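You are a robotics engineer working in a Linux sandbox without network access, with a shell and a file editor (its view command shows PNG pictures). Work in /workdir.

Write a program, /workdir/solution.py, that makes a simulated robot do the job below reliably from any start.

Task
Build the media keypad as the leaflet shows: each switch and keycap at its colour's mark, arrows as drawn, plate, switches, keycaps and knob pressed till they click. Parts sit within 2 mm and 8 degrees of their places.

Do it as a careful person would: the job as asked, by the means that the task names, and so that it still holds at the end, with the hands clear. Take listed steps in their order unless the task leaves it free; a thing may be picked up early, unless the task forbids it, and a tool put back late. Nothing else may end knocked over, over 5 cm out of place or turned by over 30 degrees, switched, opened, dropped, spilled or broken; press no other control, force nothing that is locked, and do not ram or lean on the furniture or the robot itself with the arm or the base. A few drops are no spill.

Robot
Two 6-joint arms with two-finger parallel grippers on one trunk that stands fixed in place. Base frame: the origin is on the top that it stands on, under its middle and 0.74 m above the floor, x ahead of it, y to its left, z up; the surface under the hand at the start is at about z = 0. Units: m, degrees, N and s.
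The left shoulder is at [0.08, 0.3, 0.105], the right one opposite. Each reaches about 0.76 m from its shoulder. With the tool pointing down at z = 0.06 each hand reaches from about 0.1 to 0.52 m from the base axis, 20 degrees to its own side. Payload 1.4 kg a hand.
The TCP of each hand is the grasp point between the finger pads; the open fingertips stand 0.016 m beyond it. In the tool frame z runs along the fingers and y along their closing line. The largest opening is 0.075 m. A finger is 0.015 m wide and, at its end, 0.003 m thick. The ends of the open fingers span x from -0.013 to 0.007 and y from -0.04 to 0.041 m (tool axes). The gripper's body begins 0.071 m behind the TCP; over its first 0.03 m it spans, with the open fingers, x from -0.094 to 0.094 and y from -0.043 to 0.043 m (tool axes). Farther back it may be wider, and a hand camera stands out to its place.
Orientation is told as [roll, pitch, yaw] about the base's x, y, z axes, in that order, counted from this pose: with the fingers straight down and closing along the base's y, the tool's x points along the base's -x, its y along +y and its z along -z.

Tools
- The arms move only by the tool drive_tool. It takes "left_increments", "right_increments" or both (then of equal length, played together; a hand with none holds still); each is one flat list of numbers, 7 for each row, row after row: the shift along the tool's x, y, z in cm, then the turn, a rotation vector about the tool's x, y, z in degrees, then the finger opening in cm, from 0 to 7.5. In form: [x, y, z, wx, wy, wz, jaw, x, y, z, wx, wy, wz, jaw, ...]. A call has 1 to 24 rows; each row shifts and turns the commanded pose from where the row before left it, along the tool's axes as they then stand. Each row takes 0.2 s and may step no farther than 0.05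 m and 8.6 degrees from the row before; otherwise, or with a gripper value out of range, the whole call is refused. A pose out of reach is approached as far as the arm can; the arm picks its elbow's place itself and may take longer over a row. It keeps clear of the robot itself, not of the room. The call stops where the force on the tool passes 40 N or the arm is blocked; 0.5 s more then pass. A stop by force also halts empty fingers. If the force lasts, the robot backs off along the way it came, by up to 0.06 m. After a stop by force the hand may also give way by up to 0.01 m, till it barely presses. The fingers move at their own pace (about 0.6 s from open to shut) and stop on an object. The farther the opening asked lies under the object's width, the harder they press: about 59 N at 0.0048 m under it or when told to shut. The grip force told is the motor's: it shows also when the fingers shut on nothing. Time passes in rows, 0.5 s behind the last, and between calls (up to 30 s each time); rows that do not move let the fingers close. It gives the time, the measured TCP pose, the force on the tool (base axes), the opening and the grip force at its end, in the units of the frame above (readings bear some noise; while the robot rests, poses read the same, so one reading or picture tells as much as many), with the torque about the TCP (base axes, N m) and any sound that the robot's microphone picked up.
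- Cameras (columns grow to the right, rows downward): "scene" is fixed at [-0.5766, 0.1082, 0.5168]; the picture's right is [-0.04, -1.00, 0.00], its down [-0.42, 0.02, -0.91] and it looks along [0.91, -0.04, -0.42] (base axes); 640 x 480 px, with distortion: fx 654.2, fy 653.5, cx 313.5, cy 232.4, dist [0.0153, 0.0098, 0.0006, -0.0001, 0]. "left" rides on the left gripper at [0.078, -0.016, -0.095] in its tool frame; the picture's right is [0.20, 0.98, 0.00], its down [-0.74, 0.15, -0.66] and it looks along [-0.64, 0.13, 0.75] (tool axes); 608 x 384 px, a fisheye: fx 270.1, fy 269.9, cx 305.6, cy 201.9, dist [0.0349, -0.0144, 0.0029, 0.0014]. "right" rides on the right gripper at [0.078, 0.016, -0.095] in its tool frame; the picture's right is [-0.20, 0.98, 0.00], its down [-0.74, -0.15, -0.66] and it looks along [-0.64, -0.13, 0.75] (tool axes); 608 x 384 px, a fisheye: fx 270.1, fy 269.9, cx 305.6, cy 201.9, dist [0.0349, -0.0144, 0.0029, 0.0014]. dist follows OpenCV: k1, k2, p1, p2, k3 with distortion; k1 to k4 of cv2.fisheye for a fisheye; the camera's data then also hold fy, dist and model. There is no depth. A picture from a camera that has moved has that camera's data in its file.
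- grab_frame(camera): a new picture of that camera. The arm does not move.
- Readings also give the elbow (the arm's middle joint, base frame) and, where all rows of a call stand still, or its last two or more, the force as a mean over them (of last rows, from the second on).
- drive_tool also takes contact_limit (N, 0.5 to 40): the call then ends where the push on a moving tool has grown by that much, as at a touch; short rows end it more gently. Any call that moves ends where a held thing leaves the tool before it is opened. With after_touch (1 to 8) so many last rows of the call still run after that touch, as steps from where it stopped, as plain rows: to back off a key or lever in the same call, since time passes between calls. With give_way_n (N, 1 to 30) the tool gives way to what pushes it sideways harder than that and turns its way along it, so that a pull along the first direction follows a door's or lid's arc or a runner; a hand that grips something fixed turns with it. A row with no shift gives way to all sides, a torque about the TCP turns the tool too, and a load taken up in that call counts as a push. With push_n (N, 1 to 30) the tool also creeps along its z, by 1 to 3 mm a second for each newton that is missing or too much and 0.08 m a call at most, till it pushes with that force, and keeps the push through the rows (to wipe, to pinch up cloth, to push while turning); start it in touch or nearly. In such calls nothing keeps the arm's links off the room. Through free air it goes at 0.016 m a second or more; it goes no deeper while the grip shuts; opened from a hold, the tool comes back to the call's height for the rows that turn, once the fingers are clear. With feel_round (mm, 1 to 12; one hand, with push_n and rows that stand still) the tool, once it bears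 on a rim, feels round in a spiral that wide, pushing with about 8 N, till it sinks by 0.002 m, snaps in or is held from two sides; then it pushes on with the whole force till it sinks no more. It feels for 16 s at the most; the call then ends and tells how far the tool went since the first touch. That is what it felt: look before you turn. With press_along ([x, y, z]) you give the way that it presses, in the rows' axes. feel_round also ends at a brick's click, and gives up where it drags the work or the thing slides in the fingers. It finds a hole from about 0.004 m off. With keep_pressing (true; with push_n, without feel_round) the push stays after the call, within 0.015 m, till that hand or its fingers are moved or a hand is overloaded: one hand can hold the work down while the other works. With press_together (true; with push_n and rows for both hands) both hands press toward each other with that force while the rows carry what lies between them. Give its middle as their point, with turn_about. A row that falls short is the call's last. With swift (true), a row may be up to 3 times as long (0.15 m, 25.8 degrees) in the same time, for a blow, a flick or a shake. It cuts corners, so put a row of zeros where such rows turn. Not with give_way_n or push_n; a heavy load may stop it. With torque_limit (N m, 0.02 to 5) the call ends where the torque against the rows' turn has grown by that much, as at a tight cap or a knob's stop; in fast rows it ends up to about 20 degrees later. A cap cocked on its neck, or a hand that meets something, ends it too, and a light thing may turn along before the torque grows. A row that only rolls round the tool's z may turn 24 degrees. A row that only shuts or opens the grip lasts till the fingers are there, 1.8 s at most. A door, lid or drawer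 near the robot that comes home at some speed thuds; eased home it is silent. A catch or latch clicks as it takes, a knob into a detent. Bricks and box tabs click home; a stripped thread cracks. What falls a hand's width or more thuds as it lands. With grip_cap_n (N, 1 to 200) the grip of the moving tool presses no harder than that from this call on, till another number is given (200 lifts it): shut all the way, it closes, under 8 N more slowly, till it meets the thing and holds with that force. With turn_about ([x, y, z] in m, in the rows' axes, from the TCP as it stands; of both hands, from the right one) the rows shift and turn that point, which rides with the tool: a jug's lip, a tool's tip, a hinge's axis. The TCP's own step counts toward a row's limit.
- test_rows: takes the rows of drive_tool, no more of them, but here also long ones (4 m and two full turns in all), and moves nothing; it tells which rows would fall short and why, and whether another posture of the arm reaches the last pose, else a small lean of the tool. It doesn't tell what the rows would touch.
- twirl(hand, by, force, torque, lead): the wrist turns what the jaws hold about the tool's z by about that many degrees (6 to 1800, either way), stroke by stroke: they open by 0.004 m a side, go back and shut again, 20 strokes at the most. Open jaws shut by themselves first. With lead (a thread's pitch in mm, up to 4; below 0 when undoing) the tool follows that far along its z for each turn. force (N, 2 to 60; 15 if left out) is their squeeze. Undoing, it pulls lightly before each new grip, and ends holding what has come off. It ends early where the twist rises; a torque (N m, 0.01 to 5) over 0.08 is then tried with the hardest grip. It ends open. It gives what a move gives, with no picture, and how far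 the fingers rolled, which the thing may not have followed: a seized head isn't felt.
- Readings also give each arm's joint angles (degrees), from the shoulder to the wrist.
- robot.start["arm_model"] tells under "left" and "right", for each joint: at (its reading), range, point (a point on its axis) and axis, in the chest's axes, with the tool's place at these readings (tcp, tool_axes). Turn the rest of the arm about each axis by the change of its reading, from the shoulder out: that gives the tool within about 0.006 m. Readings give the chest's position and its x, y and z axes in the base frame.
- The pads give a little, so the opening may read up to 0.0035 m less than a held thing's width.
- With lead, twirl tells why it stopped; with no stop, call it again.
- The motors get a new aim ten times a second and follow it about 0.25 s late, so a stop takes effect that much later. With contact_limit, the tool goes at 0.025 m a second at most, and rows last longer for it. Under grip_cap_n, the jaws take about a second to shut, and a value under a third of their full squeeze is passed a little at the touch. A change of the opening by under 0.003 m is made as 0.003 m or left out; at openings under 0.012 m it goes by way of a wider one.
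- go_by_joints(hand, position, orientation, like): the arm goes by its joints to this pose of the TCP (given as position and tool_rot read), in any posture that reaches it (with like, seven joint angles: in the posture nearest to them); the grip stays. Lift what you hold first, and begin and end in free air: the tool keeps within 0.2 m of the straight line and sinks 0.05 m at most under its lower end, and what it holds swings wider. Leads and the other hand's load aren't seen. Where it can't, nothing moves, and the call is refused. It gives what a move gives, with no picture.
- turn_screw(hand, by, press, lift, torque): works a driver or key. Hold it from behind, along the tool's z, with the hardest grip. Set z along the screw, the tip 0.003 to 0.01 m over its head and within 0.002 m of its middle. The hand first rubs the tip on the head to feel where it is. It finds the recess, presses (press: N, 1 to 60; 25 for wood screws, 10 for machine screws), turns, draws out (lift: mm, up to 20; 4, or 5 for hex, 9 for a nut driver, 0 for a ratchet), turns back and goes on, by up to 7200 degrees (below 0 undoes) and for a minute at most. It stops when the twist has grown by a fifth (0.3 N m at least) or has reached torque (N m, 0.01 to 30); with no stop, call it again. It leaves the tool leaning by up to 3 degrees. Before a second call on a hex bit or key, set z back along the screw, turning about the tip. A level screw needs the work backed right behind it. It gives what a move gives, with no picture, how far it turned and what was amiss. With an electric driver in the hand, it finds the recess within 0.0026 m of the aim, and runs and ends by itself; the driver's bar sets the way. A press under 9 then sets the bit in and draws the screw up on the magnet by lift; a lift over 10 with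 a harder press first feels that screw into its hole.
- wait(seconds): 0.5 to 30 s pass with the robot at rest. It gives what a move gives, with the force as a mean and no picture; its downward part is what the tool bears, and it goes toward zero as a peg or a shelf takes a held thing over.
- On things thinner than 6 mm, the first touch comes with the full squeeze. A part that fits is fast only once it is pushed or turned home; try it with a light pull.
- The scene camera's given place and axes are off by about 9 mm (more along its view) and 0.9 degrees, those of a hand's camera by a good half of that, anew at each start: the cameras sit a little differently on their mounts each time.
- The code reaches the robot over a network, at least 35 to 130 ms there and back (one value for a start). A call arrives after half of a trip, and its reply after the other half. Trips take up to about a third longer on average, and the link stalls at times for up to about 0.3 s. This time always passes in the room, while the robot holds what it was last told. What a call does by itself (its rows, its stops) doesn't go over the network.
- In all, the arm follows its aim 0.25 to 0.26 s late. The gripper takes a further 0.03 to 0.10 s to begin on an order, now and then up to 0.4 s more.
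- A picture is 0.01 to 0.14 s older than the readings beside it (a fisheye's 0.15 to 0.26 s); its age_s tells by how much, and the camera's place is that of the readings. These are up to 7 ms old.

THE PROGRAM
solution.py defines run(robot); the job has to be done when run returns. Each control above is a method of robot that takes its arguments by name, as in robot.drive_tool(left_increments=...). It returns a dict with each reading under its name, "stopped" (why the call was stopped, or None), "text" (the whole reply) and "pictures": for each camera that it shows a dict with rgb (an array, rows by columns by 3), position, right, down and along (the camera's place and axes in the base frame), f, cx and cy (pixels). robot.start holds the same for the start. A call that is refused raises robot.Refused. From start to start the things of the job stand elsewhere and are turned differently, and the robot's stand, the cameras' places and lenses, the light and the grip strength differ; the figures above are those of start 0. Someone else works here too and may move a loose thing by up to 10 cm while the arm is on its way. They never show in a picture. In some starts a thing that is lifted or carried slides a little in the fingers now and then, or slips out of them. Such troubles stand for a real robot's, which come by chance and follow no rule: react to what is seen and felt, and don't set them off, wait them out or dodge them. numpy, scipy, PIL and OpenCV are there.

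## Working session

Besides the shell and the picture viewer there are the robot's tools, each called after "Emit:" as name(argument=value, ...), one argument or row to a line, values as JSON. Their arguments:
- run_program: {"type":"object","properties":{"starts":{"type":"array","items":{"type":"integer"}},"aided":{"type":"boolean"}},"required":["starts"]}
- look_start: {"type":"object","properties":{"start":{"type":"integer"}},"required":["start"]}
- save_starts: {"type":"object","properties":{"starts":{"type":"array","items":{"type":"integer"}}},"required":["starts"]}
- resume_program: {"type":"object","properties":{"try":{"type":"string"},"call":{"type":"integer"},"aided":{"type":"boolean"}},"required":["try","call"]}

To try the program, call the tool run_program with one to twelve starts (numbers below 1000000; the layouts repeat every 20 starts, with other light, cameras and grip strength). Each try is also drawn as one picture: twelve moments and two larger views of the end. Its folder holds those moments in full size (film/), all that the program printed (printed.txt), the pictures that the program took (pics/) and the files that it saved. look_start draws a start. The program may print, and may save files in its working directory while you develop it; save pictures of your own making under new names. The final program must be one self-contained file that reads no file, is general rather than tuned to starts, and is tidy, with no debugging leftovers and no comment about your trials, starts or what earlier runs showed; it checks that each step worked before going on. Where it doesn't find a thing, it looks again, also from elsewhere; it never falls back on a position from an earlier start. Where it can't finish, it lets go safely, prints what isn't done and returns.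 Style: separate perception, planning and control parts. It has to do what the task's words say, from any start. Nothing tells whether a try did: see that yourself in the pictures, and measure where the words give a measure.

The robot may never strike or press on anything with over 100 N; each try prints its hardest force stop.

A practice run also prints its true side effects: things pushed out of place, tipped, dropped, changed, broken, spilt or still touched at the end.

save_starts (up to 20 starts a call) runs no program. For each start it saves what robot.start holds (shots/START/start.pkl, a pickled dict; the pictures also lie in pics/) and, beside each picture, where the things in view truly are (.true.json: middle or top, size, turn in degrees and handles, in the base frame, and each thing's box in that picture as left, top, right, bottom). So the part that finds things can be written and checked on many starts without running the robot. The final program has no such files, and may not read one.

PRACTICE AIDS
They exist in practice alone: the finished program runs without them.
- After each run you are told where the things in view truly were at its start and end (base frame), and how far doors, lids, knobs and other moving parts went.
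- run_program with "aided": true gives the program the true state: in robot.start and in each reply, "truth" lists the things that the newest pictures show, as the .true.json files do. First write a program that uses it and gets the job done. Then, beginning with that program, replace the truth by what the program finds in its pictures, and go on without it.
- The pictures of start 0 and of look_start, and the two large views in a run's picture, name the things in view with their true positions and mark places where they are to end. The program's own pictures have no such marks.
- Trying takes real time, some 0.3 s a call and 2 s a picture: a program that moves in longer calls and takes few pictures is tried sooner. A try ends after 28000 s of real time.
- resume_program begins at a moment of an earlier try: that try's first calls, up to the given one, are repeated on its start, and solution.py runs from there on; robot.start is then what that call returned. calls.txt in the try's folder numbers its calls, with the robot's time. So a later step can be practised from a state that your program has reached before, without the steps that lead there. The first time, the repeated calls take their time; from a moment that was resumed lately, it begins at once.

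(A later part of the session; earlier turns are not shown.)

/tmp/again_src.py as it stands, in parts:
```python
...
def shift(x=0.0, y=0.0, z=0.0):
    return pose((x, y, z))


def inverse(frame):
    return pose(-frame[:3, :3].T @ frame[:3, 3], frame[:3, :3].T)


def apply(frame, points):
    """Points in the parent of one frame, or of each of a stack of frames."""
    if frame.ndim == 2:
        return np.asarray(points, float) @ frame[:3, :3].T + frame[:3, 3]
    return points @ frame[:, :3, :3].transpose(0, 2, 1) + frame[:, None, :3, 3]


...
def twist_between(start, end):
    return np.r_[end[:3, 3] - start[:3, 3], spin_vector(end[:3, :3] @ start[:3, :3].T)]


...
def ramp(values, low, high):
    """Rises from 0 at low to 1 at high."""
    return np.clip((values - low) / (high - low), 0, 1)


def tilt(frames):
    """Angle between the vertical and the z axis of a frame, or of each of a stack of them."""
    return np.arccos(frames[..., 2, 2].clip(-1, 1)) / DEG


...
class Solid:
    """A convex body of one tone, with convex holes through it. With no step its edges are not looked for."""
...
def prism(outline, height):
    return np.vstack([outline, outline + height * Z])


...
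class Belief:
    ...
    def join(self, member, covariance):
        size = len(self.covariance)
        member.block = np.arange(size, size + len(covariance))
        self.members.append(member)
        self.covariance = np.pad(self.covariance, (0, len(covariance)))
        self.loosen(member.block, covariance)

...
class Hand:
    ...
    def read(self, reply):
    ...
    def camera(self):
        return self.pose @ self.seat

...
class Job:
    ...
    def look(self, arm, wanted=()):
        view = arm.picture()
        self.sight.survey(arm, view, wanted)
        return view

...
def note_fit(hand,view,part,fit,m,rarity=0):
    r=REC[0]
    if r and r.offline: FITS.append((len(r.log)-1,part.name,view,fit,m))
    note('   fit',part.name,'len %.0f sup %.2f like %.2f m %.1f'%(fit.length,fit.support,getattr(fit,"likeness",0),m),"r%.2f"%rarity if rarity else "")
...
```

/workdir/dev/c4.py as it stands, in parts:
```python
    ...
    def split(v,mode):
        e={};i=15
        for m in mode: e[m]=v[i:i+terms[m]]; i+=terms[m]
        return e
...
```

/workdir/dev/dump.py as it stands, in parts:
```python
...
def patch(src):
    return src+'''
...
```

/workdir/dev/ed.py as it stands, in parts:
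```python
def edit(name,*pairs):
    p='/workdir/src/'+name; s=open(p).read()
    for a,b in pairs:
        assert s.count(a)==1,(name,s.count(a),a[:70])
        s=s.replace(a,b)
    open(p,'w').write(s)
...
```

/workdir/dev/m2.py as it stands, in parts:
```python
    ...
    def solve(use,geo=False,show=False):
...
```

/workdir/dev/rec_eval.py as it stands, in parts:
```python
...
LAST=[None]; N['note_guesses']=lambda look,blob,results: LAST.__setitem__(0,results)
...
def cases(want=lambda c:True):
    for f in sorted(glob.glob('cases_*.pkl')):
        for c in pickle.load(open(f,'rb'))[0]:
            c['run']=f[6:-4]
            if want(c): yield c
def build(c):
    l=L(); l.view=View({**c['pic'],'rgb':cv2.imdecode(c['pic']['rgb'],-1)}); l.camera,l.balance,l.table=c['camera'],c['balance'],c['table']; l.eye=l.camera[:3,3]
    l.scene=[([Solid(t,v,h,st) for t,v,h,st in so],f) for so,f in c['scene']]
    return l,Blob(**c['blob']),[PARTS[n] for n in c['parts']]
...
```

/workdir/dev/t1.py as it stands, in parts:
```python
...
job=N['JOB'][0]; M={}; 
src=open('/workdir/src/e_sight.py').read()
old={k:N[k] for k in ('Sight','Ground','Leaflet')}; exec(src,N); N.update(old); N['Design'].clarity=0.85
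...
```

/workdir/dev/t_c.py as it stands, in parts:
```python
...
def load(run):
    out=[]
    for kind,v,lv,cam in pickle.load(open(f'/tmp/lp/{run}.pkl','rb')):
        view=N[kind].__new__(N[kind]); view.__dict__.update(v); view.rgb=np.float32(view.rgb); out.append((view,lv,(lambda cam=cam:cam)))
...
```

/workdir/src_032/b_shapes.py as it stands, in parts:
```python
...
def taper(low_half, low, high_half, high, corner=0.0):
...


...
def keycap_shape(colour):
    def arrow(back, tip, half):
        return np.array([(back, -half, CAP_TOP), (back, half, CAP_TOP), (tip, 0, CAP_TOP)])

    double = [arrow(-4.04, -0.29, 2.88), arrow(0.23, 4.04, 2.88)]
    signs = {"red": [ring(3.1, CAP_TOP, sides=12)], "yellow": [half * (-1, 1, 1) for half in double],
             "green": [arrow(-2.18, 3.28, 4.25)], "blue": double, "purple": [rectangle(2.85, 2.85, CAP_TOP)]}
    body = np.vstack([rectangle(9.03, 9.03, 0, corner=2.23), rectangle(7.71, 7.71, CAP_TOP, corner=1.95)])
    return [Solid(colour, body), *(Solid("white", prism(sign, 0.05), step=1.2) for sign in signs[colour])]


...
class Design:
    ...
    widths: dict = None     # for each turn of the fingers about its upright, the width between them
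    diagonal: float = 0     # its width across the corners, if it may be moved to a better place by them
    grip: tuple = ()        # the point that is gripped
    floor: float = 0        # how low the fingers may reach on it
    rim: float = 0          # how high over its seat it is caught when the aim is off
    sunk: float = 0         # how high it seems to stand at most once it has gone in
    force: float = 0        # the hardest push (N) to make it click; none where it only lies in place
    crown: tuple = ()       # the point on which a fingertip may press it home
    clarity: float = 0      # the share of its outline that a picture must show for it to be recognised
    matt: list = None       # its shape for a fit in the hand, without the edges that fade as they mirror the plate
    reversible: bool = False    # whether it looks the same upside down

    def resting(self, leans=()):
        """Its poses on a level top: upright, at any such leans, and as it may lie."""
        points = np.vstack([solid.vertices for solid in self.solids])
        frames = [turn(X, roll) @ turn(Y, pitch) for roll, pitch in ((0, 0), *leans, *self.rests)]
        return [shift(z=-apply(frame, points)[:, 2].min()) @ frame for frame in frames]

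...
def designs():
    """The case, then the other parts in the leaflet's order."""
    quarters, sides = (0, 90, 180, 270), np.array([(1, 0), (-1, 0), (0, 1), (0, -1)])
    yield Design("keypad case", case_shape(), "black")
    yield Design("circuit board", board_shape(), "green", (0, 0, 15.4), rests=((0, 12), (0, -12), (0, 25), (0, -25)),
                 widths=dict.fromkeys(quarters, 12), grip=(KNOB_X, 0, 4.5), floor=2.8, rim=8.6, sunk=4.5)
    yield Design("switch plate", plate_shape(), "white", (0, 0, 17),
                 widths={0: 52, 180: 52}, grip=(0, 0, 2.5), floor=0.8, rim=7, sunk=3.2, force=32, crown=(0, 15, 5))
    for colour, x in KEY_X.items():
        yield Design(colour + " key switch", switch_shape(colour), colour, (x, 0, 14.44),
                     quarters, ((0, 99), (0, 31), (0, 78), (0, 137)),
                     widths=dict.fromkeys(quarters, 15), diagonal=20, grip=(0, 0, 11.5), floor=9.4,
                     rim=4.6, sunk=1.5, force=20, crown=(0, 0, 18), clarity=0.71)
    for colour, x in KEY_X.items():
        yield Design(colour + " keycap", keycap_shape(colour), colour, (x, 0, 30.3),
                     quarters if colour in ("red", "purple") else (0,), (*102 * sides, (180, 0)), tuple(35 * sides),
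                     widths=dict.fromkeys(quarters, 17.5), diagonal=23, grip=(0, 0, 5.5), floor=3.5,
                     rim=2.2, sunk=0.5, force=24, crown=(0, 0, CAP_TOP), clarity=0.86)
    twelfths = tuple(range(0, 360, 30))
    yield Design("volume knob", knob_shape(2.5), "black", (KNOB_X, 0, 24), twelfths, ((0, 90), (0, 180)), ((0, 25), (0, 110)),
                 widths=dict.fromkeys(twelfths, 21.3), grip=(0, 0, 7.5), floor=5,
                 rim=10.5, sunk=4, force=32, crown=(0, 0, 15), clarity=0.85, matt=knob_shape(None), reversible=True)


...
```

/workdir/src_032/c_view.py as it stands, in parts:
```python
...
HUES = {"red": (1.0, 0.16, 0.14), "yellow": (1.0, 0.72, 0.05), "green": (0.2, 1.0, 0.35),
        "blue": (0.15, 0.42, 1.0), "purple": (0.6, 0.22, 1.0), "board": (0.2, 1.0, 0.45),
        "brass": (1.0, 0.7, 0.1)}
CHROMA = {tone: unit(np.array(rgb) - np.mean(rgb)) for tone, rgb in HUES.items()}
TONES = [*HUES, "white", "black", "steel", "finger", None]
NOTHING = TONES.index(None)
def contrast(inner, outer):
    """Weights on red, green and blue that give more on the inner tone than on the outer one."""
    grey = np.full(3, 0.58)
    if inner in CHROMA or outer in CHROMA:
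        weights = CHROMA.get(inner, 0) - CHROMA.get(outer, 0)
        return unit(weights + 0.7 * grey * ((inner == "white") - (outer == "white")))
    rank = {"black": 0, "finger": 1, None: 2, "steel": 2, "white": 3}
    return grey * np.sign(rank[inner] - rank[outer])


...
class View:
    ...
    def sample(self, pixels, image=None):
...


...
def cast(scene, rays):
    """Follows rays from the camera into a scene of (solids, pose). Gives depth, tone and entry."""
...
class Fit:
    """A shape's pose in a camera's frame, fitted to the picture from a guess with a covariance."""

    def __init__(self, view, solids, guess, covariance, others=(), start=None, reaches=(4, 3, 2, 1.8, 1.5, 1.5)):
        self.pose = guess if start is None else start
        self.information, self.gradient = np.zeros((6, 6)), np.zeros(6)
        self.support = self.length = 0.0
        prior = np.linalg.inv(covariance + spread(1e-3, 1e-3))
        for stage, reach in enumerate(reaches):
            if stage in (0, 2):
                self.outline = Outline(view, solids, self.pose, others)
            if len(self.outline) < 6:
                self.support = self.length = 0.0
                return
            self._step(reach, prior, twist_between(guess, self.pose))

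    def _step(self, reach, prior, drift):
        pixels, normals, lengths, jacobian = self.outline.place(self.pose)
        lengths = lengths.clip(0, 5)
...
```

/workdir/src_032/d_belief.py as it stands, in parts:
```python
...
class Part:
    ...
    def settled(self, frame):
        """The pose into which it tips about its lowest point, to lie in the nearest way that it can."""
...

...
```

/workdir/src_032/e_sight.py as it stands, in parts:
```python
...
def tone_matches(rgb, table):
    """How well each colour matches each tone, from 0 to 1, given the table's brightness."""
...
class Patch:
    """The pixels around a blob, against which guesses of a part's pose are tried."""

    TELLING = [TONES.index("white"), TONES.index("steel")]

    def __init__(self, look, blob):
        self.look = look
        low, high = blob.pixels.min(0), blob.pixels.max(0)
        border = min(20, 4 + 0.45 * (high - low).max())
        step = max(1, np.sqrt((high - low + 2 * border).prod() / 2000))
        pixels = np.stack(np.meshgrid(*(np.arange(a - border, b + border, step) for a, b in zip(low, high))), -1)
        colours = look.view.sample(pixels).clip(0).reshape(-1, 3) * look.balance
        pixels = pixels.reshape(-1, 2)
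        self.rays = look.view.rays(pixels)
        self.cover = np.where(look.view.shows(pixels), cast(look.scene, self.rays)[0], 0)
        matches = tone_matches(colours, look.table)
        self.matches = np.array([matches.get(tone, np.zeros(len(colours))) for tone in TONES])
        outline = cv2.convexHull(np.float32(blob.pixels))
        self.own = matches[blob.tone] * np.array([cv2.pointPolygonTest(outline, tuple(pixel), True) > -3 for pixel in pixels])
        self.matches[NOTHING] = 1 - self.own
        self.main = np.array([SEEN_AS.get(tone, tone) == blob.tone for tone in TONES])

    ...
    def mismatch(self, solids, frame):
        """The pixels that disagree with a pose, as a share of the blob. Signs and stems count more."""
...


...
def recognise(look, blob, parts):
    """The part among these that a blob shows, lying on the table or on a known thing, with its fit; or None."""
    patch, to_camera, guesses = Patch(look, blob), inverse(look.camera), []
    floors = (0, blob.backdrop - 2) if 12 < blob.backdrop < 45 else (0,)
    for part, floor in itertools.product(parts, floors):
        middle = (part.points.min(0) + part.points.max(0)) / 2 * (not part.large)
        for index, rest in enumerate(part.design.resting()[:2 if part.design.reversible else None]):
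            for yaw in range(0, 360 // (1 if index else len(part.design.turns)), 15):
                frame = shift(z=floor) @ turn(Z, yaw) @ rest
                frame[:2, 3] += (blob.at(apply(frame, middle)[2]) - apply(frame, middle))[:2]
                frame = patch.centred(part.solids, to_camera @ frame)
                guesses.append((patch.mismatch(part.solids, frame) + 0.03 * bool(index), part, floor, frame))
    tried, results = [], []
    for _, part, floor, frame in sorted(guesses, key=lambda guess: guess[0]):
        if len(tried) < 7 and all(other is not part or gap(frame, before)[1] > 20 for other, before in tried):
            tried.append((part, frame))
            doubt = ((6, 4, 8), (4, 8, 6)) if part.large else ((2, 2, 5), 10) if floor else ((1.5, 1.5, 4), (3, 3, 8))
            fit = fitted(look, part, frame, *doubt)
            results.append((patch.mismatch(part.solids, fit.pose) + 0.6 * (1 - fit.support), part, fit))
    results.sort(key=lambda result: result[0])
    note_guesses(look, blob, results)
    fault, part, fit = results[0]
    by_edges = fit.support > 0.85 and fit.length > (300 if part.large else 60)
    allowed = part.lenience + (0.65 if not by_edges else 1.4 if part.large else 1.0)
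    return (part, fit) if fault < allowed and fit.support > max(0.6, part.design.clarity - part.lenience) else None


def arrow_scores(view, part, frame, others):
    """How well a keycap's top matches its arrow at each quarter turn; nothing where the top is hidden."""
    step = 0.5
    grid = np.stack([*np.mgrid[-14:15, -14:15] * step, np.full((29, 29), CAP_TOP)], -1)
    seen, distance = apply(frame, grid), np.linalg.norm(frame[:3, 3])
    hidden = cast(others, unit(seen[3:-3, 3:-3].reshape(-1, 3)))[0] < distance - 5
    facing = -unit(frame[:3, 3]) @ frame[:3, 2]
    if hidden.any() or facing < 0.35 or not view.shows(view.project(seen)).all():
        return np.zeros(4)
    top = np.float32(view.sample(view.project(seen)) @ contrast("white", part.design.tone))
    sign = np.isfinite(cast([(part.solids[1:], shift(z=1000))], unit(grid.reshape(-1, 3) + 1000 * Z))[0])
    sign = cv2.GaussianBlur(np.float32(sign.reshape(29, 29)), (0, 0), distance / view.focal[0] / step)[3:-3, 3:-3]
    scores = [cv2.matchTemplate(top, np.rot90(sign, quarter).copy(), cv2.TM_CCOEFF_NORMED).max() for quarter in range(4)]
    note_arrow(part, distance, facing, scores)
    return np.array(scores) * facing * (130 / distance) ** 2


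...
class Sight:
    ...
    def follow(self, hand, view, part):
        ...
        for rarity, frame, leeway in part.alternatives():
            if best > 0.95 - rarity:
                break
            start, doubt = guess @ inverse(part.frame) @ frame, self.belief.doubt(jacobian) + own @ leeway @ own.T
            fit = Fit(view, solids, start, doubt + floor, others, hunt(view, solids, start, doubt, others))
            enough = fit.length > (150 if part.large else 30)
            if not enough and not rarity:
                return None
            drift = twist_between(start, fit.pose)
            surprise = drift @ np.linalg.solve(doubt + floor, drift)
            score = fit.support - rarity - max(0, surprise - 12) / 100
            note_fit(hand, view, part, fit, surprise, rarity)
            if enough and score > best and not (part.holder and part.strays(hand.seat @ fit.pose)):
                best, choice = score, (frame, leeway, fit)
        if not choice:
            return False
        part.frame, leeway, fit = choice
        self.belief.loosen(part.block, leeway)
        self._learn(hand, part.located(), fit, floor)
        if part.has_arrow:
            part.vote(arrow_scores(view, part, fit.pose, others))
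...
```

View /workdir/v/a.png

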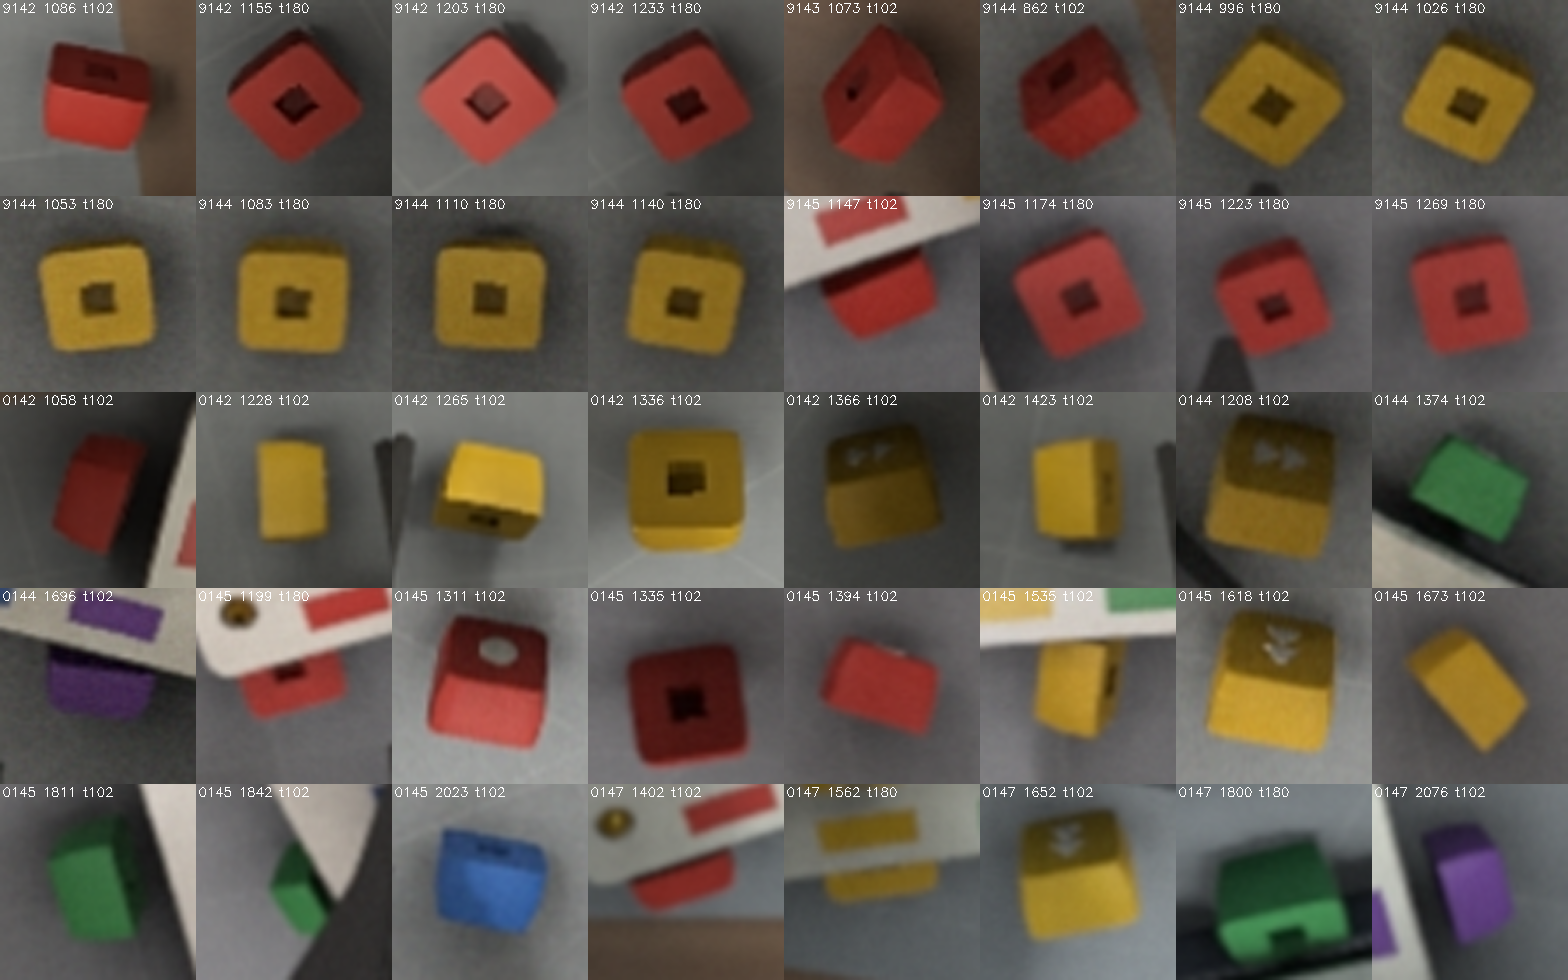

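```bash
cd /workdir/dev; cat > t_e.py <<'EOF'
from ed import *
edit('b_shapes.py',
("""    return [Solid(colour, body), *(Solid("white", prism(sign, 0.05), step=1.2) for sign in signs[colour])]
""","""    socket = Solid("hollow", taper(2.7, -0.05, 2.7, 0), step=1.2)
    return [Solid(colour, body), socket, *(Solid("white", prism(sign, 0.05), step=1.2) for sign in signs[colour])]
"""))
edit('c_view.py',
('''TONES = [*HUES, "white", "black", "steel", "finger", None]''','''TONES = [*HUES, "white", "black", "hollow", "steel", "finger", None]'''),
('''rank = {"black": 0, "finger": 1,''','''rank = {"black": 0, "hollow": 0, "finger": 1,'''))
edit('e_sight.py',
('''    TELLING = [TONES.index("white"), TONES.index("steel")]''','''    TELLING = [TONES.index(tone) for tone in ("white", "steel", "hollow")]'''),
('''        colours = look.view.sample(pixels).clip(0).reshape(-1, 3) * look.balance
        pixels = pixels.reshape(-1, 2)
''','''        image = np.float32(look.view.sample(pixels).clip(0) * look.balance)
        colours, pixels = image.reshape(-1, 3), pixels.reshape(-1, 2)
'''),
('''        matches = tone_matches(colours, look.table)
''','''        matches = tone_matches(colours, look.table)
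        dent = int(7 * look.view.focal[0] / blob.distance / step) + 2
        filled = cv2.morphologyEx(image.sum(-1), cv2.MORPH_CLOSE, np.ones((dent, dent), np.uint8))
        matches["hollow"] = ramp(colours.sum(-1) / (filled.ravel() + 1), 0.92, 0.8)
'''),
('''cast([(part.solids[1:], shift(z=1000))]''','''cast([(part.solids[2:], shift(z=1000))]'''),
('''    patch, to_camera, guesses = Patch(look, blob), inverse(look.camera), []
    floors''','''    patch, to_camera, guesses = Patch(look, blob), inverse(look.camera), {}
    floors'''),
('''                guesses.append((patch.mismatch(part.solids, frame) + 0.03 * bool(index), part, floor, frame))
''','''                guesses[patch.mismatch(part.solids, frame) + 0.03 * bool(index)] = part, floor, frame
'''),
('''    for _, part, floor, frame in sorted(guesses, key=lambda guess: guess[0]):
''','''    for part, floor, frame in map(guesses.get, sorted(guesses)):
'''))
EOF
python t_e.py; (time OMP_NUM_THREADS=1 python rec_eval.py "'cap' in n and t>15" v) > ev1.log 2>&1 &
cd /workdir/dev; OMP_NUM_THREADS=1 timeout 560 python rec_eval.py "not('cap' in n and t>15)" v > ev2.log 2>&1; grep -v "none none" ev1.log | cut -c1-230 | tail -50; grep "^keycap" ev1.log; echo; tail -22 ev2.log | cut -c1-230
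```

```text
art144 972 yellow keycap 180 ok wrong d184 key 0.33 s1.00 t168 z-2; key 0.35 s0.98 t168 z-2; key 0.41 s0.92 t166 z-2; key 0.61 s0.75 t85 z3; key 0.62 s0.77 t85 z3; key 0.64 s0.72 t85 z3; key 0.76 s0.55 t98 z-0;
art144 1007 yellow keycap 180 wrong wrong d167 key 0.27 s1.00 t168 z-1; key 0.27 s1.00 t167 z-1; key 0.60 s0.68 t85 z1; key 0.60 s0.67 t85 z1; key 0.60 s0.74 t84 z1; key 0.63 s0.65 t98 z3; key 0.66 s0.65 t120 z-1;
art144 1068 yellow keycap 180 wrong wrong d172 key 0.29 s1.00 t166 z-2; key 0.31 s1.00 t168 z-1; key 0.56 s0.73 t84 z2; key 0.59 s0.69 t83 z-1; key 0.60 s0.69 t84 z2; key 0.61 s0.69 t97 z3; key 0.65 s0.70 t119 z-3;
art144 1106 yellow keycap 180 wrong wrong d169 key 0.26 s0.97 t167 z-3; key 0.26 s0.97 t167 z-3; key 0.28 s0.96 t168 z-1; key 0.55 s0.68 t85 z2; key 0.57 s0.71 t96 z4; key 0.62 s0.64 t85 z1; key 0.68 s0.66 t122 z0;
art144 1110 yellow keycap 180 wrong wrong d169 key 0.25 s0.98 t168 z-1; key 0.26 s0.95 t178 z2; key 0.30 s0.92 t165 z-2; key 0.54 s0.74 t85 z2; key 0.54 s0.74 t85 z2; key 0.56 s0.68 t96 z3; key 0.57 s0.68 t85 z2;
art145 1132 red keycap 102 ok none d179 key 0.37 s0.85 t103 z2; key 0.40 s0.79 t100 z4; key 0.56 s0.74 t109 z-1; key 0.66 s0.46 t100 z-2; key 0.74 s0.44 t98 z3; key 0.76 s0.42 t106 z-1; key 0.90 s0.50 t109 z-2;
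art145 1139 red keycap 102 ok none d172 key 0.27 s0.78 t99 z-1; key 0.28 s0.83 t106 z-0; key 0.49 s0.82 t94 z-2; key 0.59 s0.75 t101 z0; key 0.61 s0.54 t108 z0; key 0.66 s0.58 t106 z-3; key 0.69 s0.35 t104 z-1;
art142 1208 yellow keycap 102 ok none d174 key 0.26 s0.85 t104 z1; key 0.26 s0.83 t104 z-0; key 0.53 s0.58 t107 z-1; key 0.58 s0.46 t101 z-0; key 0.59 s0.53 t97 z-3; key 0.62 s0.44 t98 z1; key 0.83 s0.53 t116 z-2;
art142 1370 yellow keycap 102 ok none d169 key 0.34 s0.79 t104 z1; key 0.59 s0.53 t99 z3; key 0.62 s0.47 t96 z-0; key 0.63 s0.48 t100 z1; key 0.67 s0.57 t105 z-0; key 0.78 s0.44 t101 z-3; key 1.13 s0.36 t107 z-1;
art142 1370 yellow keycap 102 ok none d169 key 0.34 s0.79 t104 z1; key 0.61 s0.50 t99 z3; key 0.62 s0.47 t96 z-0; key 0.65 s0.45 t100 z1; key 0.67 s0.57 t105 z0; key 0.78 s0.44 t101 z-3; key 1.15 s0.25 t102 z-1;
art145 1188 red keycap 180 wrong wrong d173 key 0.33 s0.90 t98 z0; key 0.41 s0.82 t99 z-1; key 0.43 s0.76 t104 z-0; key 0.47 s0.70 t105 z-2; key 0.50 s0.74 t111 z-2; key 0.81 s0.40 t103 z-3; key 1.02 s0.21 t102 z-0;
art145 1199 red keycap 180 wrong wrong d176 key 0.39 s0.89 t102 z-0; key 0.45 s0.80 t105 z1; key 0.45 s0.79 t115 z-2; key 0.92 s0.43 t105 z-3; key 0.93 s0.37 t102 z-1; key 0.94 s0.42 t95 z-1; key 1.14 s0.23 t110 z-0;
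art145 1399 red keycap 102 ok none d178 key 0.19 s0.86 t104 z-1; key 0.21 s0.83 t104 z0; key 0.21 s0.83 t104 z-1; key 0.49 s0.57 t117 z-1; key 0.49 s0.58 t117 z-3; key 0.61 s0.57 t115 z-3; key 0.73 s0.51 t116 z-2;
art145 1842 green keycap 102 none wrong d218 key 0.32 s0.87 t88 z1; key 0.48 s0.72 t97 z1; key 0.54 s0.69 t98 z1; key 0.54 s0.60 t97 z-1; key 0.55 s0.58 t97 z-1; key 0.58 s0.68 t106 z-1; key 0.90 s0.27 t104 z-1;
art145 1851 green keycap 102 ok none d181 key 0.24 s0.85 t107 z-0; key 0.32 s0.77 t109 z-0; key 0.55 s0.76 t103 z-0; key 0.61 s0.57 t108 z-0; key 0.61 s0.55 t100 z0; key 0.66 s0.44 t97 z-1; key 0.72 s0.30 t105 z-1;
art147 1441 red keycap 102 wrong none d156 key 0.68 s0.68 t106 z-1; key 0.71 s0.82 t104 z1; key 0.76 s0.61 t103 z1; key 0.88 s0.68 t173 z1; key 0.91 s0.58 t14 z-2; key 0.96 s0.50 t9 z-0; key 1.23 s0.39 t89 z2;
art147 1452 red keycap 102 ok none d174 key 0.25 s0.81 t104 z-1; key 0.25 s0.80 t103 z-0; key 0.25 s0.78 t103 z2; key 0.50 s0.61 t116 z-1; key 0.65 s0.46 t108 z-2; key 0.89 s0.26 t104 z0; key 1.05 s0.45 t114 z-1;
art147 1562 yellow keycap 180 none wrong d159 key 0.62 s0.97 t107 z-4; key 1.27 s0.40 t101 z-3; key 1.37 s0.41 t100 z-1; key 1.44 s0.31 t99 z-1; key 1.59 s0.38 t95 z-0; key 1.66 s0.38 t104 z-2; key 1.76 s0.33 t101 z-1;
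art147 1660 yellow keycap 102 ok none d176 key 0.35 s0.83 t104 z0; key 0.35 s0.83 t105 z-1; key 0.59 s0.60 t113 z-2; key 0.61 s0.52 t98 z-1; key 0.65 s0.47 t102 z-1; key 0.75 s0.36 t106 z-2; key 0.86 s0.29 t107 z-1;
art147 1800 green keycap 180 ok none d137 key 0.56 s0.54 t5 z0; key 0.57 s0.49 t7 z1; key 0.60 s0.44 t4 z1; key 0.61 s0.45 t7 z1; key 0.63 s0.56 t4 z3; key 0.66 s0.50 t6 z3; key 1.49 s0.48 t12 z-1;
keycap toppled none ok 16
keycap toppled none wrong 2
keycap toppled ok none 10
keycap toppled ok ok 160
keycap toppled ok wrong 1
keycap toppled wrong none 1
keycap toppled wrong ok 23
keycap toppled wrong wrong 6

real	2m20.271s
user	2m14.194s
sys	0m4.662s
keycap toppled none none 20
keycap toppled none ok 16
keycap toppled none wrong 2
keycap toppled ok none 10
keycap toppled ok ok 160
keycap toppled ok wrong 1
keycap toppled wrong none 1
keycap toppled wrong ok 23
keycap toppled wrong wrong 6

keycap up none ok 1
keycap up none wrong 1
keycap up ok none 1
keycap up ok ok 119
keycap up other none 1
keycap up other other 3
knob toppled none none 2
knob toppled ok ok 20
knob up none none 2
knob up ok ok 22
knob up wrong none 1
switch toppled none none 143
switch toppled none other 1
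switch toppled ok none 11
switch toppled ok ok 159
switch toppled wrong none 1
switch up none none 27
switch up none ok 1
switch up ok none 2
switch up ok ok 82
switch up ok other 1
switch up wrong wrong 3
```

```bash
cd /workdir/dev; grep -v " none none " ev2.log | grep "^art" | cut -c1-250; cat load.py
```

```text
art142 231 red key switch 0 wrong wrong d169 swi 0.57 s0.82 t15 z1; swi 0.61 s0.92 t2 z1; swi 0.61 s0.92 t2 z1; swi 0.62 s0.90 t2 z1; swi 0.64 s0.75 t23 z1; swi 1.17 s0.57 t81 z0; swi 1.22 s0.59 t81 z-1;
art142 412 red key switch 99 ok none d183 swi 1.03 s1.00 t100 z0; swi 1.05 s1.00 t100 z-0; swi 1.10 s1.00 t100 z-1; swi 1.78 s0.58 t136 z2; swi 1.92 s0.51 t89 z-4; swi 2.32 s0.32 t90 z-3; swi 2.45 s0.27 t137 z-1;
art142 485 red key switch 99 ok none d204 swi 1.08 s0.97 t100 z-1; swi 1.10 s0.96 t99 z-1; swi 1.18 s0.86 t99 z-2; swi 1.24 s0.74 t98 z-3; swi 1.92 s0.44 t133 z2; swi 2.16 s0.46 t138 z6; swi 2.79 s0.00 t137 z-0;
art142 522 red key switch 99 ok none d168 key 1.04 s0.46 t103 z-1; swi 1.10 s0.94 t99 z0; swi 1.15 s0.73 t87 z4; key 1.21 s0.71 t103 z0; swi 1.28 s0.70 t75 z2; key 1.44 s0.49 t104 z-2; swi 1.68 s0.87 t156 z-6;
art142 730 purple keycap 0 other other d156 swi 0.62 s0.76 t31 z1; swi 0.84 s0.66 t11 z2; swi 0.98 s0.55 t100 z-1; swi 1.02 s0.46 t101 z-2; swi 1.12 s0.38 t30 z-6; swi 1.28 s0.39 t33 z1; swi 1.52 s0.36 t131 z2;
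art142 967 purple keycap 0 ok none d166 key 0.42 s0.86 t3 z-0; key 0.45 s0.84 t3 z-1; key 0.53 s0.88 t9 z-7; swi 0.59 s0.98 t16 z-0; swi 0.61 s0.96 t16 z-0; swi 0.74 s0.64 t13 z3; key 1.00 s0.72 t168 z-5;
art143 342 red key switch 137 ok none d187 swi 1.16 s0.92 t137 z-0; swi 1.18 s0.95 t137 z1; swi 1.73 s0.68 t136 z6; swi 2.02 s0.55 t104 z-1; key 2.19 s0.46 t102 z-0; swi 2.43 s0.30 t105 z-3; swi 2.60 s0.38 t98 z-3;
art143 346 red key switch 137 ok none d164 swi 1.28 s0.99 t137 z1; swi 1.29 s0.98 t137 z1; swi 2.10 s0.47 t75 z-1; key 2.11 s0.40 t103 z0; key 2.20 s0.55 t102 z-0; key 2.41 s0.33 t103 z1; swi 2.98 s0.61 t82 z-0;
art144 55 red keycap 0 none wrong d193 key 0.46 s0.95 t99 z2; swi 0.57 s0.77 t30 z-0; swi 0.71 s0.81 t1 z3; swi 0.89 s0.68 t30 z-1; swi 1.02 s0.62 t136 z3; swi 1.04 s0.44 t136 z2; swi 1.10 s0.00 t31 z3;
art144 66 red keycap 0 other other d195 swi 0.38 s1.00 t31 z2; swi 0.55 s0.85 t30 z-0; swi 0.74 s0.79 t2 z3; swi 0.75 s0.80 t2 z3; swi 0.81 s0.66 t136 z2; swi 1.07 s0.51 t136 z2; swi 1.13 s0.46 t137 z2;
art145 211 yellow key swi 0 wrong wrong d201 swi 0.75 s0.91 t14 z2; swi 0.77 s0.92 t14 z4; swi 0.78 s0.93 t15 z3; swi 0.79 s0.91 t11 z1; swi 0.90 s0.94 t5 z2; swi 0.92 s0.85 t4 z2; swi 1.29 s0.70 t65 z3;
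art145 577 green key swit 99 none other d180 key 0.24 s0.92 t111 z-0; key 0.47 s0.77 t97 z0; swi 0.90 s0.78 t124 z6; key 0.92 s0.69 t97 z0; key 1.03 s0.87 t109 z-1; swi 1.20 s0.88 t100 z-1; swi 1.49 s0.51 t76 z0;
art142 133 red keycap 0 other none d138 key 0.53 s0.80 t93 z-2; swi 0.55 s0.84 t28 z-0; swi 0.55 s0.92 t33 z0; swi 0.58 s0.80 t31 z-0; swi 0.60 s0.86 t111 z-2; swi 0.65 s0.80 t51 z-0; swi 1.17 s0.49 t79 z-2;
art142 161 yellow key swi 0 ok other d162 key 0.78 s0.87 t6 z-18; swi 0.79 s0.89 t3 z5; swi 0.80 s0.87 t3 z5; swi 1.19 s0.68 t23 z5; key 1.37 s0.54 t99 z0; key 1.50 s0.29 t102 z-1; key 1.55 s0.58 t109 z-2;
art142 904 purple key swi 99 ok none d230 swi 1.00 s0.86 t101 z-0; swi 1.07 s0.82 t96 z-3; swi 1.15 s0.78 t100 z-2; swi 1.61 s0.47 t136 z0; swi 1.79 s0.50 t100 z-0; swi 1.88 s0.47 t132 z5; swi 1.94 s0.53 t83 z-1;
art144 55 red keycap 0 other other d193 swi 0.34 s1.00 t31 z1; key 0.48 s0.88 t99 z2; swi 0.55 s0.86 t31 z-1; swi 0.70 s0.82 t136 z2; swi 0.80 s0.60 t2 z3; swi 0.83 s0.54 t0 z2; swi 0.94 s0.62 t3 z4;
art144 409 red key switch 99 ok none d151 swi 1.27 s0.94 t96 z-0; swi 1.32 s0.80 t91 z-1; swi 1.53 s0.49 t138 z2; swi 1.60 s0.70 t37 z3; swi 1.66 s0.53 t128 z1; swi 2.14 s0.47 t80 z-2; swi 2.24 s0.68 t91 z4;
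art145 223 yellow key swi 0 wrong wrong d195 swi 0.77 s0.91 t14 z1; swi 0.78 s0.95 t13 z2; swi 0.81 s0.89 t14 z1; swi 0.86 s0.89 t2 z-1; swi 0.88 s0.88 t4 z0; swi 0.90 s0.86 t3 z-2; swi 1.30 s0.65 t65 z3;
art145 406 yellow key swi 99 ok none d204 swi 1.06 s0.90 t98 z2; swi 1.20 s0.53 t134 z3; key 1.35 s0.66 t100 z3; key 1.37 s0.63 t99 z-2; swi 1.46 s0.37 t137 z-1; key 1.56 s0.51 t103 z-2; key 1.82 s0.78 t102 z4;
art145 932 purple key swi 78 wrong none d172 swi 0.64 s0.71 t95 z1; swi 0.67 s0.84 t77 z-0; swi 1.04 s0.53 t142 z1; swi 1.08 s0.55 t142 z1; swi 1.12 s0.44 t102 z-1; key 1.25 s0.85 t103 z-2; swi 1.35 s0.28 t136 z1;
art145 1110 purple key swi 0 ok none d177 swi 0.71 s0.80 t1 z2; swi 0.72 s0.80 t2 z2; swi 0.73 s0.77 t2 z2; swi 0.94 s0.63 t16 z3; swi 1.06 s0.53 t32 z-1; swi 1.30 s0.78 t155 z-5; swi 1.37 s0.68 t81 z-2;
art147 379 red key switch 99 ok none d170 swi 1.07 s1.00 t99 z0; swi 1.12 s0.88 t92 z0; swi 1.15 s0.93 t100 z0; swi 1.72 s0.67 t94 z1; swi 2.09 s0.55 t130 z5; key 2.21 s0.43 t102 z-1; key 2.29 s0.71 t105 z0;
art147 482 red key switch 0 ok none d168 swi 0.76 s0.84 t2 z0; swi 0.76 s0.87 t2 z0; swi 0.79 s0.83 t2 z-0; swi 0.96 s0.69 t30 z1; swi 1.00 s0.66 t28 z2; swi 1.13 s0.48 t32 z-3; swi 1.37 s0.54 t77 z-2;
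art147 1148 purple key swi 99 ok none d171 swi 1.15 s0.94 t98 z-0; swi 1.18 s0.92 t99 z1; swi 1.39 s0.66 t97 z-4; swi 1.51 s0.54 t94 z-4; swi 1.91 s0.56 t140 z3; swi 1.95 s0.43 t139 z-0; swi 2.40 s0.40 t134 z-2;
art147 1155 purple key swi 99 ok none d166 swi 1.03 s0.88 t99 z-0; swi 1.24 s0.67 t91 z2; swi 1.68 s0.49 t77 z-4; swi 1.75 s0.43 t102 z-1; key 1.94 s0.48 t102 z-2; swi 2.23 s0.43 t105 z-1; swi 2.24 s0.55 t132 z4;
art147 2751 volume knob 0 wrong none d173 kno 0.62 s0.75 t73 z-3; kno 0.65 s0.71 t106 z-3; kno 1.08 s0.51 t102 z-1; kno 1.13 s0.50 t85 z-2; kno 1.15 s0.37 t92 z-2; kno 1.16 s0.35 t87 z-1; kno 1.17 s0.32 t11 z-10;
import glob,sys
def source(upto='z'):
    return ''.join(open(f).read() for f in sorted(glob.glob('/workdir/src/*.py')) if f.split('/')[-1][0]<=upto)
```

```bash
cd /workdir/dev; cat > load.py <<'EOF'
import glob,sys,os
def source(upto='z'):
    return ''.join(open(f).read() for f in sorted(glob.glob('/workdir/%s/*.py'%os.environ.get('SRC','src'))) if f.split('/')[-1][0]<=upto)
EOF
cat > rec_all.py <<'EOF'
"""stores all hypotheses for all cases: python rec_all.py OUT"""
from rec_eval import *
OUT=[]
for c in cases():
    l,b,p=build(c); r=recognise(l,b,p)
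    def row(q,ft):
        F=l.camera@ft.pose
        return dict(name=q.name,support=ft.support,length=ft.length,tilt=tilt(F),rest=tilt(q.settled(F)),low=apply(F,q.points)[:,2].min(),surprise=getattr(ft,'surprise',0),clarity=q.design.clarity)
    OUT.append(dict(run=c['run'],k=c['k'],truth=c['truth'],d=b.distance,n=len(p),res=r and row(*r),all=[dict(row(q,ft),fault=f) for f,q,ft in LAST[0]]))
pickle.dump(OUT,open(sys.argv[1],'wb'))
EOF
cat > t_e.py <<'EOF'
from ed import *
edit('c_view.py',
('''        self.support = self.length = 0.0
        prior''','''        self.support = self.length = self.surprise = 0.0
        prior'''),
('''            self._step(reach, prior, twist_between(guess, self.pose))
''','''            self._step(reach, prior, twist_between(guess, self.pose))
        drift = twist_between(guess, self.pose)
        self.surprise = drift @ prior @ drift
'''))
edit('e_sight.py',
('''            drift = twist_between(start, fit.pose)
            surprise = drift @ np.linalg.solve(doubt + floor, drift)
            score = fit.support - rarity - max(0, surprise - 12) / 100
            note_fit(hand, view, part, fit, surprise, rarity)
''','''            score = fit.support - rarity - max(0, fit.surprise - 12) / 100
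            note_fit(hand, view, part, fit, fit.surprise, rarity)
'''))
EOF
python t_e.py; (SRC=src_032 OMP_NUM_THREADS=1 python rec_all.py ra_old.pkl > ev1.log 2>&1 &) ; time OMP_NUM_THREADS=1 timeout 570 python rec_all.py ra_new.pkl; cat ev1.log
```

```text
real	9m2.389s
user	8m39.559s
sys	0m18.811s
```

```bash
cd /workdir/dev; cat > ra_cmp.py <<'EOF'
import pickle,collections,numpy as np,sys
def verdict(c,r):
    if not r: return 'none'
    if r['name']!=c['truth']['name']: return 'other'
    t,m=c['truth'].get('tilt',0),r['rest']
    if 'knob' in r['name']: t,m=min(t,180-t),min(m,180-m)
    return 'ok' if abs(t-m)<16 else 'wrong'
def choose(c,dead,div,len_=0.0,cl=None):
    f=lambda h:h['fault']+max(0,h['surprise']-dead)/div
    h=min(c['all'],key=f); by=h['support']>0.85 and h['length']>60
    clar=h['clarity'] if cl is None or h['rest']<10 else min(cl,h['clarity'])
    return h if f(h)<len_+(1.0 if by else 0.65) and h['support']>max(0.6,clar-len_) else None
def tab(name,D,fn):
    T=collections.Counter()
    for c in D: T[c['truth']['name'].split()[-1][:3]+('U' if c['truth'].get('tilt',0)<15 else 'T'),verdict(c,fn(c))]+=1
    print('%-22s'%name,' | '.join('%s '%k+' '.join('%3d'%T[k,v] for v in('ok','none','wrong','other')) for k in('keyU','keyT','swiU','swiT','knoU','knoT')))
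if __name__=='__main__':
    O,N=(pickle.load(open(f,'rb')) for f in('ra_old.pkl','ra_new.pkl'))
    tab('old',O,lambda c:c['res']); tab('new',N,lambda c:c['res'])
    for dead,div in((12,100),(6,100),(0,100),(0,50),(6,50),(3,30),(12,30)): tab(str((dead,div)),N,lambda c:choose(c,dead,div))
    for l in(0.1,0.15,0.3): tab('len %.2f'%l,N,lambda c:choose(c,6,100,l))
    for cl in(0.8,0.75): tab('cl %.2f'%cl,N,lambda c:choose(c,6,100,0,cl))
EOF
python ra_cmp.py
```

```text
old                    keyU 120   7   1   4 | keyT 178  40  21   0 | swiU  86  30   0   0 | swiT 156 156   3   0 | knoU  22   3   0   0 | knoT  20   2   0   0
new                    keyU 120   8   1   3 | keyT 205  31   3   0 | swiU  86  29   0   1 | swiT 156 155   3   1 | knoU  22   3   0   0 | knoT  20   2   0   0
(12, 100)              keyU 120   7   1   4 | keyT 203  34   2   0 | swiU  88  28   0   0 | swiT 152 161   1   1 | knoU  22   3   0   0 | knoT  20   2   0   0
(6, 100)               keyU 120   7   1   4 | keyT 203  34   2   0 | swiU  88  28   0   0 | swiT 148 165   1   1 | knoU  22   3   0   0 | knoT  20   2   0   0
(0, 100)               keyU 120   8   1   3 | keyT 202  35   2   0 | swiU  88  28   0   0 | swiT 140 173   1   1 | knoU  22   3   0   0 | knoT  20   2   0   0
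(0, 50)                keyU 119   9   1   3 | keyT 198  40   1   0 | swiU  84  32   0   0 | swiT 131 184   0   0 | knoU  22   3   0   0 | knoT  18   4   0   0
(6, 50)                keyU 120   7   1   4 | keyT 199  38   2   0 | swiU  86  30   0   0 | swiT 145 169   0   1 | knoU  22   3   0   0 | knoT  18   4   0   0
(3, 30)                keyU 119   9   1   3 | keyT 193  45   1   0 | swiU  82  34   0   0 | swiT 137 178   0   0 | knoU  22   3   0   0 | knoT  18   4   0   0
(12, 30)               keyU 120   7   1   4 | keyT 200  37   2   0 | swiU  86  30   0   0 | swiT 149 165   0   1 | knoU  22   3   0   0 | knoT  18   4   0   0
len 0.10               keyU 124   2   2   4 | keyT 224  11   4   0 | swiU  91  25   0   0 | swiT 172 139   3   1 | knoU  22   3   0   0 | knoT  21   1   0   0
len 0.15               keyU 124   2   2   4 | keyT 225  10   4   0 | swiU  92  24   0   0 | swiT 184 126   3   2 | knoU  22   3   0   0 | knoT  21   1   0   0
len 0.30               keyU 124   0   3   5 | keyT 229   4   6   0 | swiU  96  20   0   0 | swiT 207 101   4   3 | knoU  22   3   0   0 | knoT  21   1   0   0
cl 0.80                keyU 120   7   1   4 | keyT 216  20   3   0 | swiU  88  28   0   0 | swiT 148 165   1   1 | knoU  22   3   0   0 | knoT  20   2   0   0
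cl 0.75                keyU 120   6   2   4 | keyT 224  11   4   0 | swiU  88  28   0   0 | swiT 148 165   1   1 | knoU  22   3   0   0 | knoT  21   1   0   0
```

```bash
cd /workdir/dev; cat > t_e.py <<'EOF'
from ed import *
edit('c_view.py',
('''        self.support = self.length = self.surprise = 0.0
''','''        self.support = self.length = self.oddity = 0.0
'''),
('''        self.surprise = drift @ prior @ drift
''','''        self.oddity = max(0, drift @ prior @ drift - 12) / 100
'''),
('''    """A shape's pose in a camera's frame, fitted to the picture from a guess with a covariance."""
''','''    """A shape's pose in a camera's frame, fitted to the picture from a guess with a covariance.

    Its support is the share of the outline that the picture bears out; its oddity grows where it strays far from the guess.
    """
'''))
edit('b_shapes.py',
('''    clarity: float = 0      # the share of its outline that a picture must show for it to be recognised
''','''    clarity: tuple = (0.6, 0.6)     # the support that it takes to recognise it, before and after it has been held
'''),
("clarity=0.71)","clarity=(0.71, 0.65))"),("clarity=0.86)","clarity=(0.86, 0.76))"),("clarity=0.85,","clarity=(0.85, 0.85),"))
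edit('e_sight.py',
('''            score = fit.support - rarity - max(0, fit.surprise - 12) / 100
            note_fit(hand, view, part, fit, fit.surprise, rarity)
''','''            score = fit.support - rarity - fit.oddity
            note_fit(hand, view, part, fit, 12 + 100 * fit.oddity, rarity)
'''),
('''0.6 * (1 - fit.support), part, fit))''','''0.6 * (1 - fit.support) + fit.oddity, part, fit))'''),
('''    return (part, fit) if fault < allowed and fit.support > max(0.6, part.design.clarity - part.lenience) else None
''','''    needed = max(0.6, part.design.clarity[part.pinch is not None] - part.lenience)
    return (part, fit) if fault < allowed and fit.support > needed else None
'''))
EOF
python t_e.py; cat test_drag.py; python build.py test_drag.py; cat hooks.py | head -80
```

```text
_insert=Job.insert; DONE=set(); RNG=np.random.default_rng(5)
def herd(self,part):
    self.find(part)
    p=(inverse(self.keypad.pose)@part.pose@pose(part.points.mean(0)))[:3,3]; s=np.sign(p[1])
    note('LIES',part.name,p,tilt(part.pose))
    if abs(p[1])<37 or abs(p[0])>80 or abs(p[1])>110: return
    start=self.keypad.pose@shift(p[0],p[1]+s*19,2.5)
    poses=[start@turn(Z,yaw)@pose(rotation=POINTING_DOWN)@shift(*-TIP) for yaw in (0,180)]
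    arm,tool=self.planner.handiest(poses,self.active)
    self.travel(arm,arm.joints_for(shift(z=40)@tool),0); self.look(arm)
    p=(inverse(self.keypad.pose)@part.pose@pose(part.points.mean(0)))[:3,3]
    axes=pose(rotation=tool[:3,:3])
    at=lambda y,z: pose(apply(self.keypad.pose,(p[0],y,z)))@axes@shift(*-TIP)
    self.line(arm,at(p[1]+s*19,3)); self.line(arm,at(s*(26+16),3)); self.line(arm,at(s*(26+24),3))
    part.forget(); part.last_seen=apply(self.keypad.pose,(p[0],s*35,5)); arm.line(raised(arm.pose,HOVER)); self.look(arm)
    self.find(part)
    note('HERDED',part.name,(inverse(self.keypad.pose)@part.pose@pose(part.points.mean(0)))[:3,3],tilt(part.pose))
def insert(self,leg,part):
    if part.large or part.name in DONE: return _insert(self,leg,part)
    DONE.add(part.name); arm=leg.arm
    seat=leg.seat.copy(); side=RNG.choice([-1,1])
    def over(h,dy): return self.keypad.pose@shift(0,dy,h)@seat@inverse(part.frame)
    self.travel(arm,arm.joints_for(over(HOVER,0))); self.expect(arm,self.keypad)
    dy=side*(RNG.uniform(30,34) if 'switch' in part.name else RNG.uniform(28,32))
    self.line(arm,over(20,dy)); self.line(arm,over(7 if 'switch' in part.name else -4 if 'cap' in part.name else 1,dy))
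    arm.set_jaws(leg.width+8); note('DROPPED',part.name,dy)
    part.pass_to(None,spread(5,5)); part.forget()
    arm.line(raised(arm.pose,HOVER)); self.look(arm)
    with contextlib.suppress(Hitch): herd(self,part)
Job.insert=insert
import pickle as _pk, time as _time
np.set_printoptions(suppress=True,linewidth=200,precision=2)
TRUTH={}
class Recorder:
    def __init__(s,robot):
        s.robot=robot; s.start=robot.start; s.Refused=robot.Refused; s.log=[('start',{},s.strip(robot.start))]; s.now=0
        s.offline=getattr(robot,'offline',False) is True
        s.out=None if s.offline else open('notes.txt','w')
        TRUTH.update({t['name']:t for t in robot.start.get('truth') or []})
    def strip(s,d):
        d=dict(d)
        if d.get('pictures'): d['pictures']={c:{**p,'rgb':cv2.imencode('.png',p['rgb'])[1]} for c,p in d['pictures'].items()}
        return d
    def __getattr__(s,name):
        def call(**kw):
            try: d=getattr(s.robot,name)(**kw)
            except s.Refused as e:
                s.log.append((name,kw,{'refused':str(e)})); note('REFUSED',name,str(e)[:200]); raise
            s.log.append((name,kw,d if s.offline else s.strip(d))); s.now=d.get('time',s.now); return d
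        return call
    def save(s):
        if not s.offline: _pk.dump(s.log,open('rec.pkl','wb')); s.out.close()
REC=[None]; QUIET=[0]
def note(*a):
    r=REC[0]
    if r and len(r.log)<=QUIET[0]: return
    print('[%d %.0f]'%(len(r.log)-1,r.now) if r else '',*[round(float(x),2) if isinstance(x,(float,np.floating)) else x for x in a],file=r.out if r else None,flush=True)
SEEN=set()
def note_reply(arm,d):
    extra=[l for l in d['text'].split('\n') if l.strip() and not l.startswith(('time','left_','right_','chest','left joints','right joints','truth','No picture'))]
    extra=[l for l in extra if not('so far' in l and (l in SEEN or SEEN.add(l)))]
    if extra or d['stopped']: note('TEXT',d['stopped'],' | '.join(extra)[:400])
def note_picture(arm,d):
    TRUTH.update({t['name']:t for t in d.get('truth') or []})
def run(robot):
    import traceback
    REC[0]=r=Recorder(robot); t0=_time.process_time()
    try: main(r)
    except Exception:
        if r.offline: raise
        print(traceback.format_exc()[-1500:])
    finally: r.save(); print('cpu',round(_time.process_time()-t0),'calls',len(r.log))
FITS=[]
def note_fit(hand,view,part,fit,m,rarity=0):
    r=REC[0]
    if r and r.offline: FITS.append((len(r.log)-1,part.name,view,fit,m))
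    note('   fit',part.name,'len %.0f sup %.2f like %.2f m %.1f'%(fit.length,fit.support,getattr(fit,"likeness",0),m),"r%.2f"%rarity if rarity else "")
JOB=[None]; GUESSES=[]
def tr(n):
    t=TRUTH.get(n); return t and '%s yaw %d tilt %d'%(np.round(np.array(t['centre'])*1000),t['yaw'],t.get('tilt',0))
def yaw_of(f): return np.degrees(np.arctan2(f[1,0],f[0,0]))
def note_found(part): note('FOUND',part.name,part.pose[:3,3].round(1),'yaw %.0f tilt %.0f'%(yaw_of(part.pose),tilt(part.pose)),'| true',tr(part.name))
def note_guesses(look,blob,results):
    r=REC[0]
    if r and r.offline: GUESSES.append((len(r.log)-1,look,blob,results))
    note('   guess',blob and '%s %s a%.0f d%.0f'%(blob.tone,blob.at(8)[:2].round(),blob.area,blob.distance),*['%s %.2f s%.2f y%.0f t%.0f;'%(p.name.split()[-1],f,ft.support,yaw_of(look.camera@ft.pose),tilt(look.camera@ft.pose)) for f,p,ft in results[:4]])
def tw(t): return np.r_[t[:3],t[3:]/DEG].round(1)
def note_held(leg,part): note('HELD',part.name,leg.arm.opening,tw(twist_between(inverse(leg.grasp),part.frame)))
def note_try(job,leg,part,offset,entered): note('TRY',part.name,offset.round(1),entered,tw(twist_between(leg.seat,inverse(job.keypad.pose)@part.pose)),'F',leg.arm.force)
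def note_seated(part,seen,miss): note('SEATED',part.name,seen,tw(miss),tr(part.name))
ARROWS=[]
def note_arrow(part,distance,facing,scores):
    ARROWS.append((part.name,distance,facing,scores)); note('   arrow',part.name,'d%.0f f%.2f'%(distance,facing),np.round(scores,2))
def note_leaflet(l,best): note('LEAFLET',l.frame is not None and (l.frame[:2,3].round(),round(yaw_of(l.frame)),'centre',apply(l.frame,(96,0,0))[:2].round()),best,'| true',tr('leaflet'))
```

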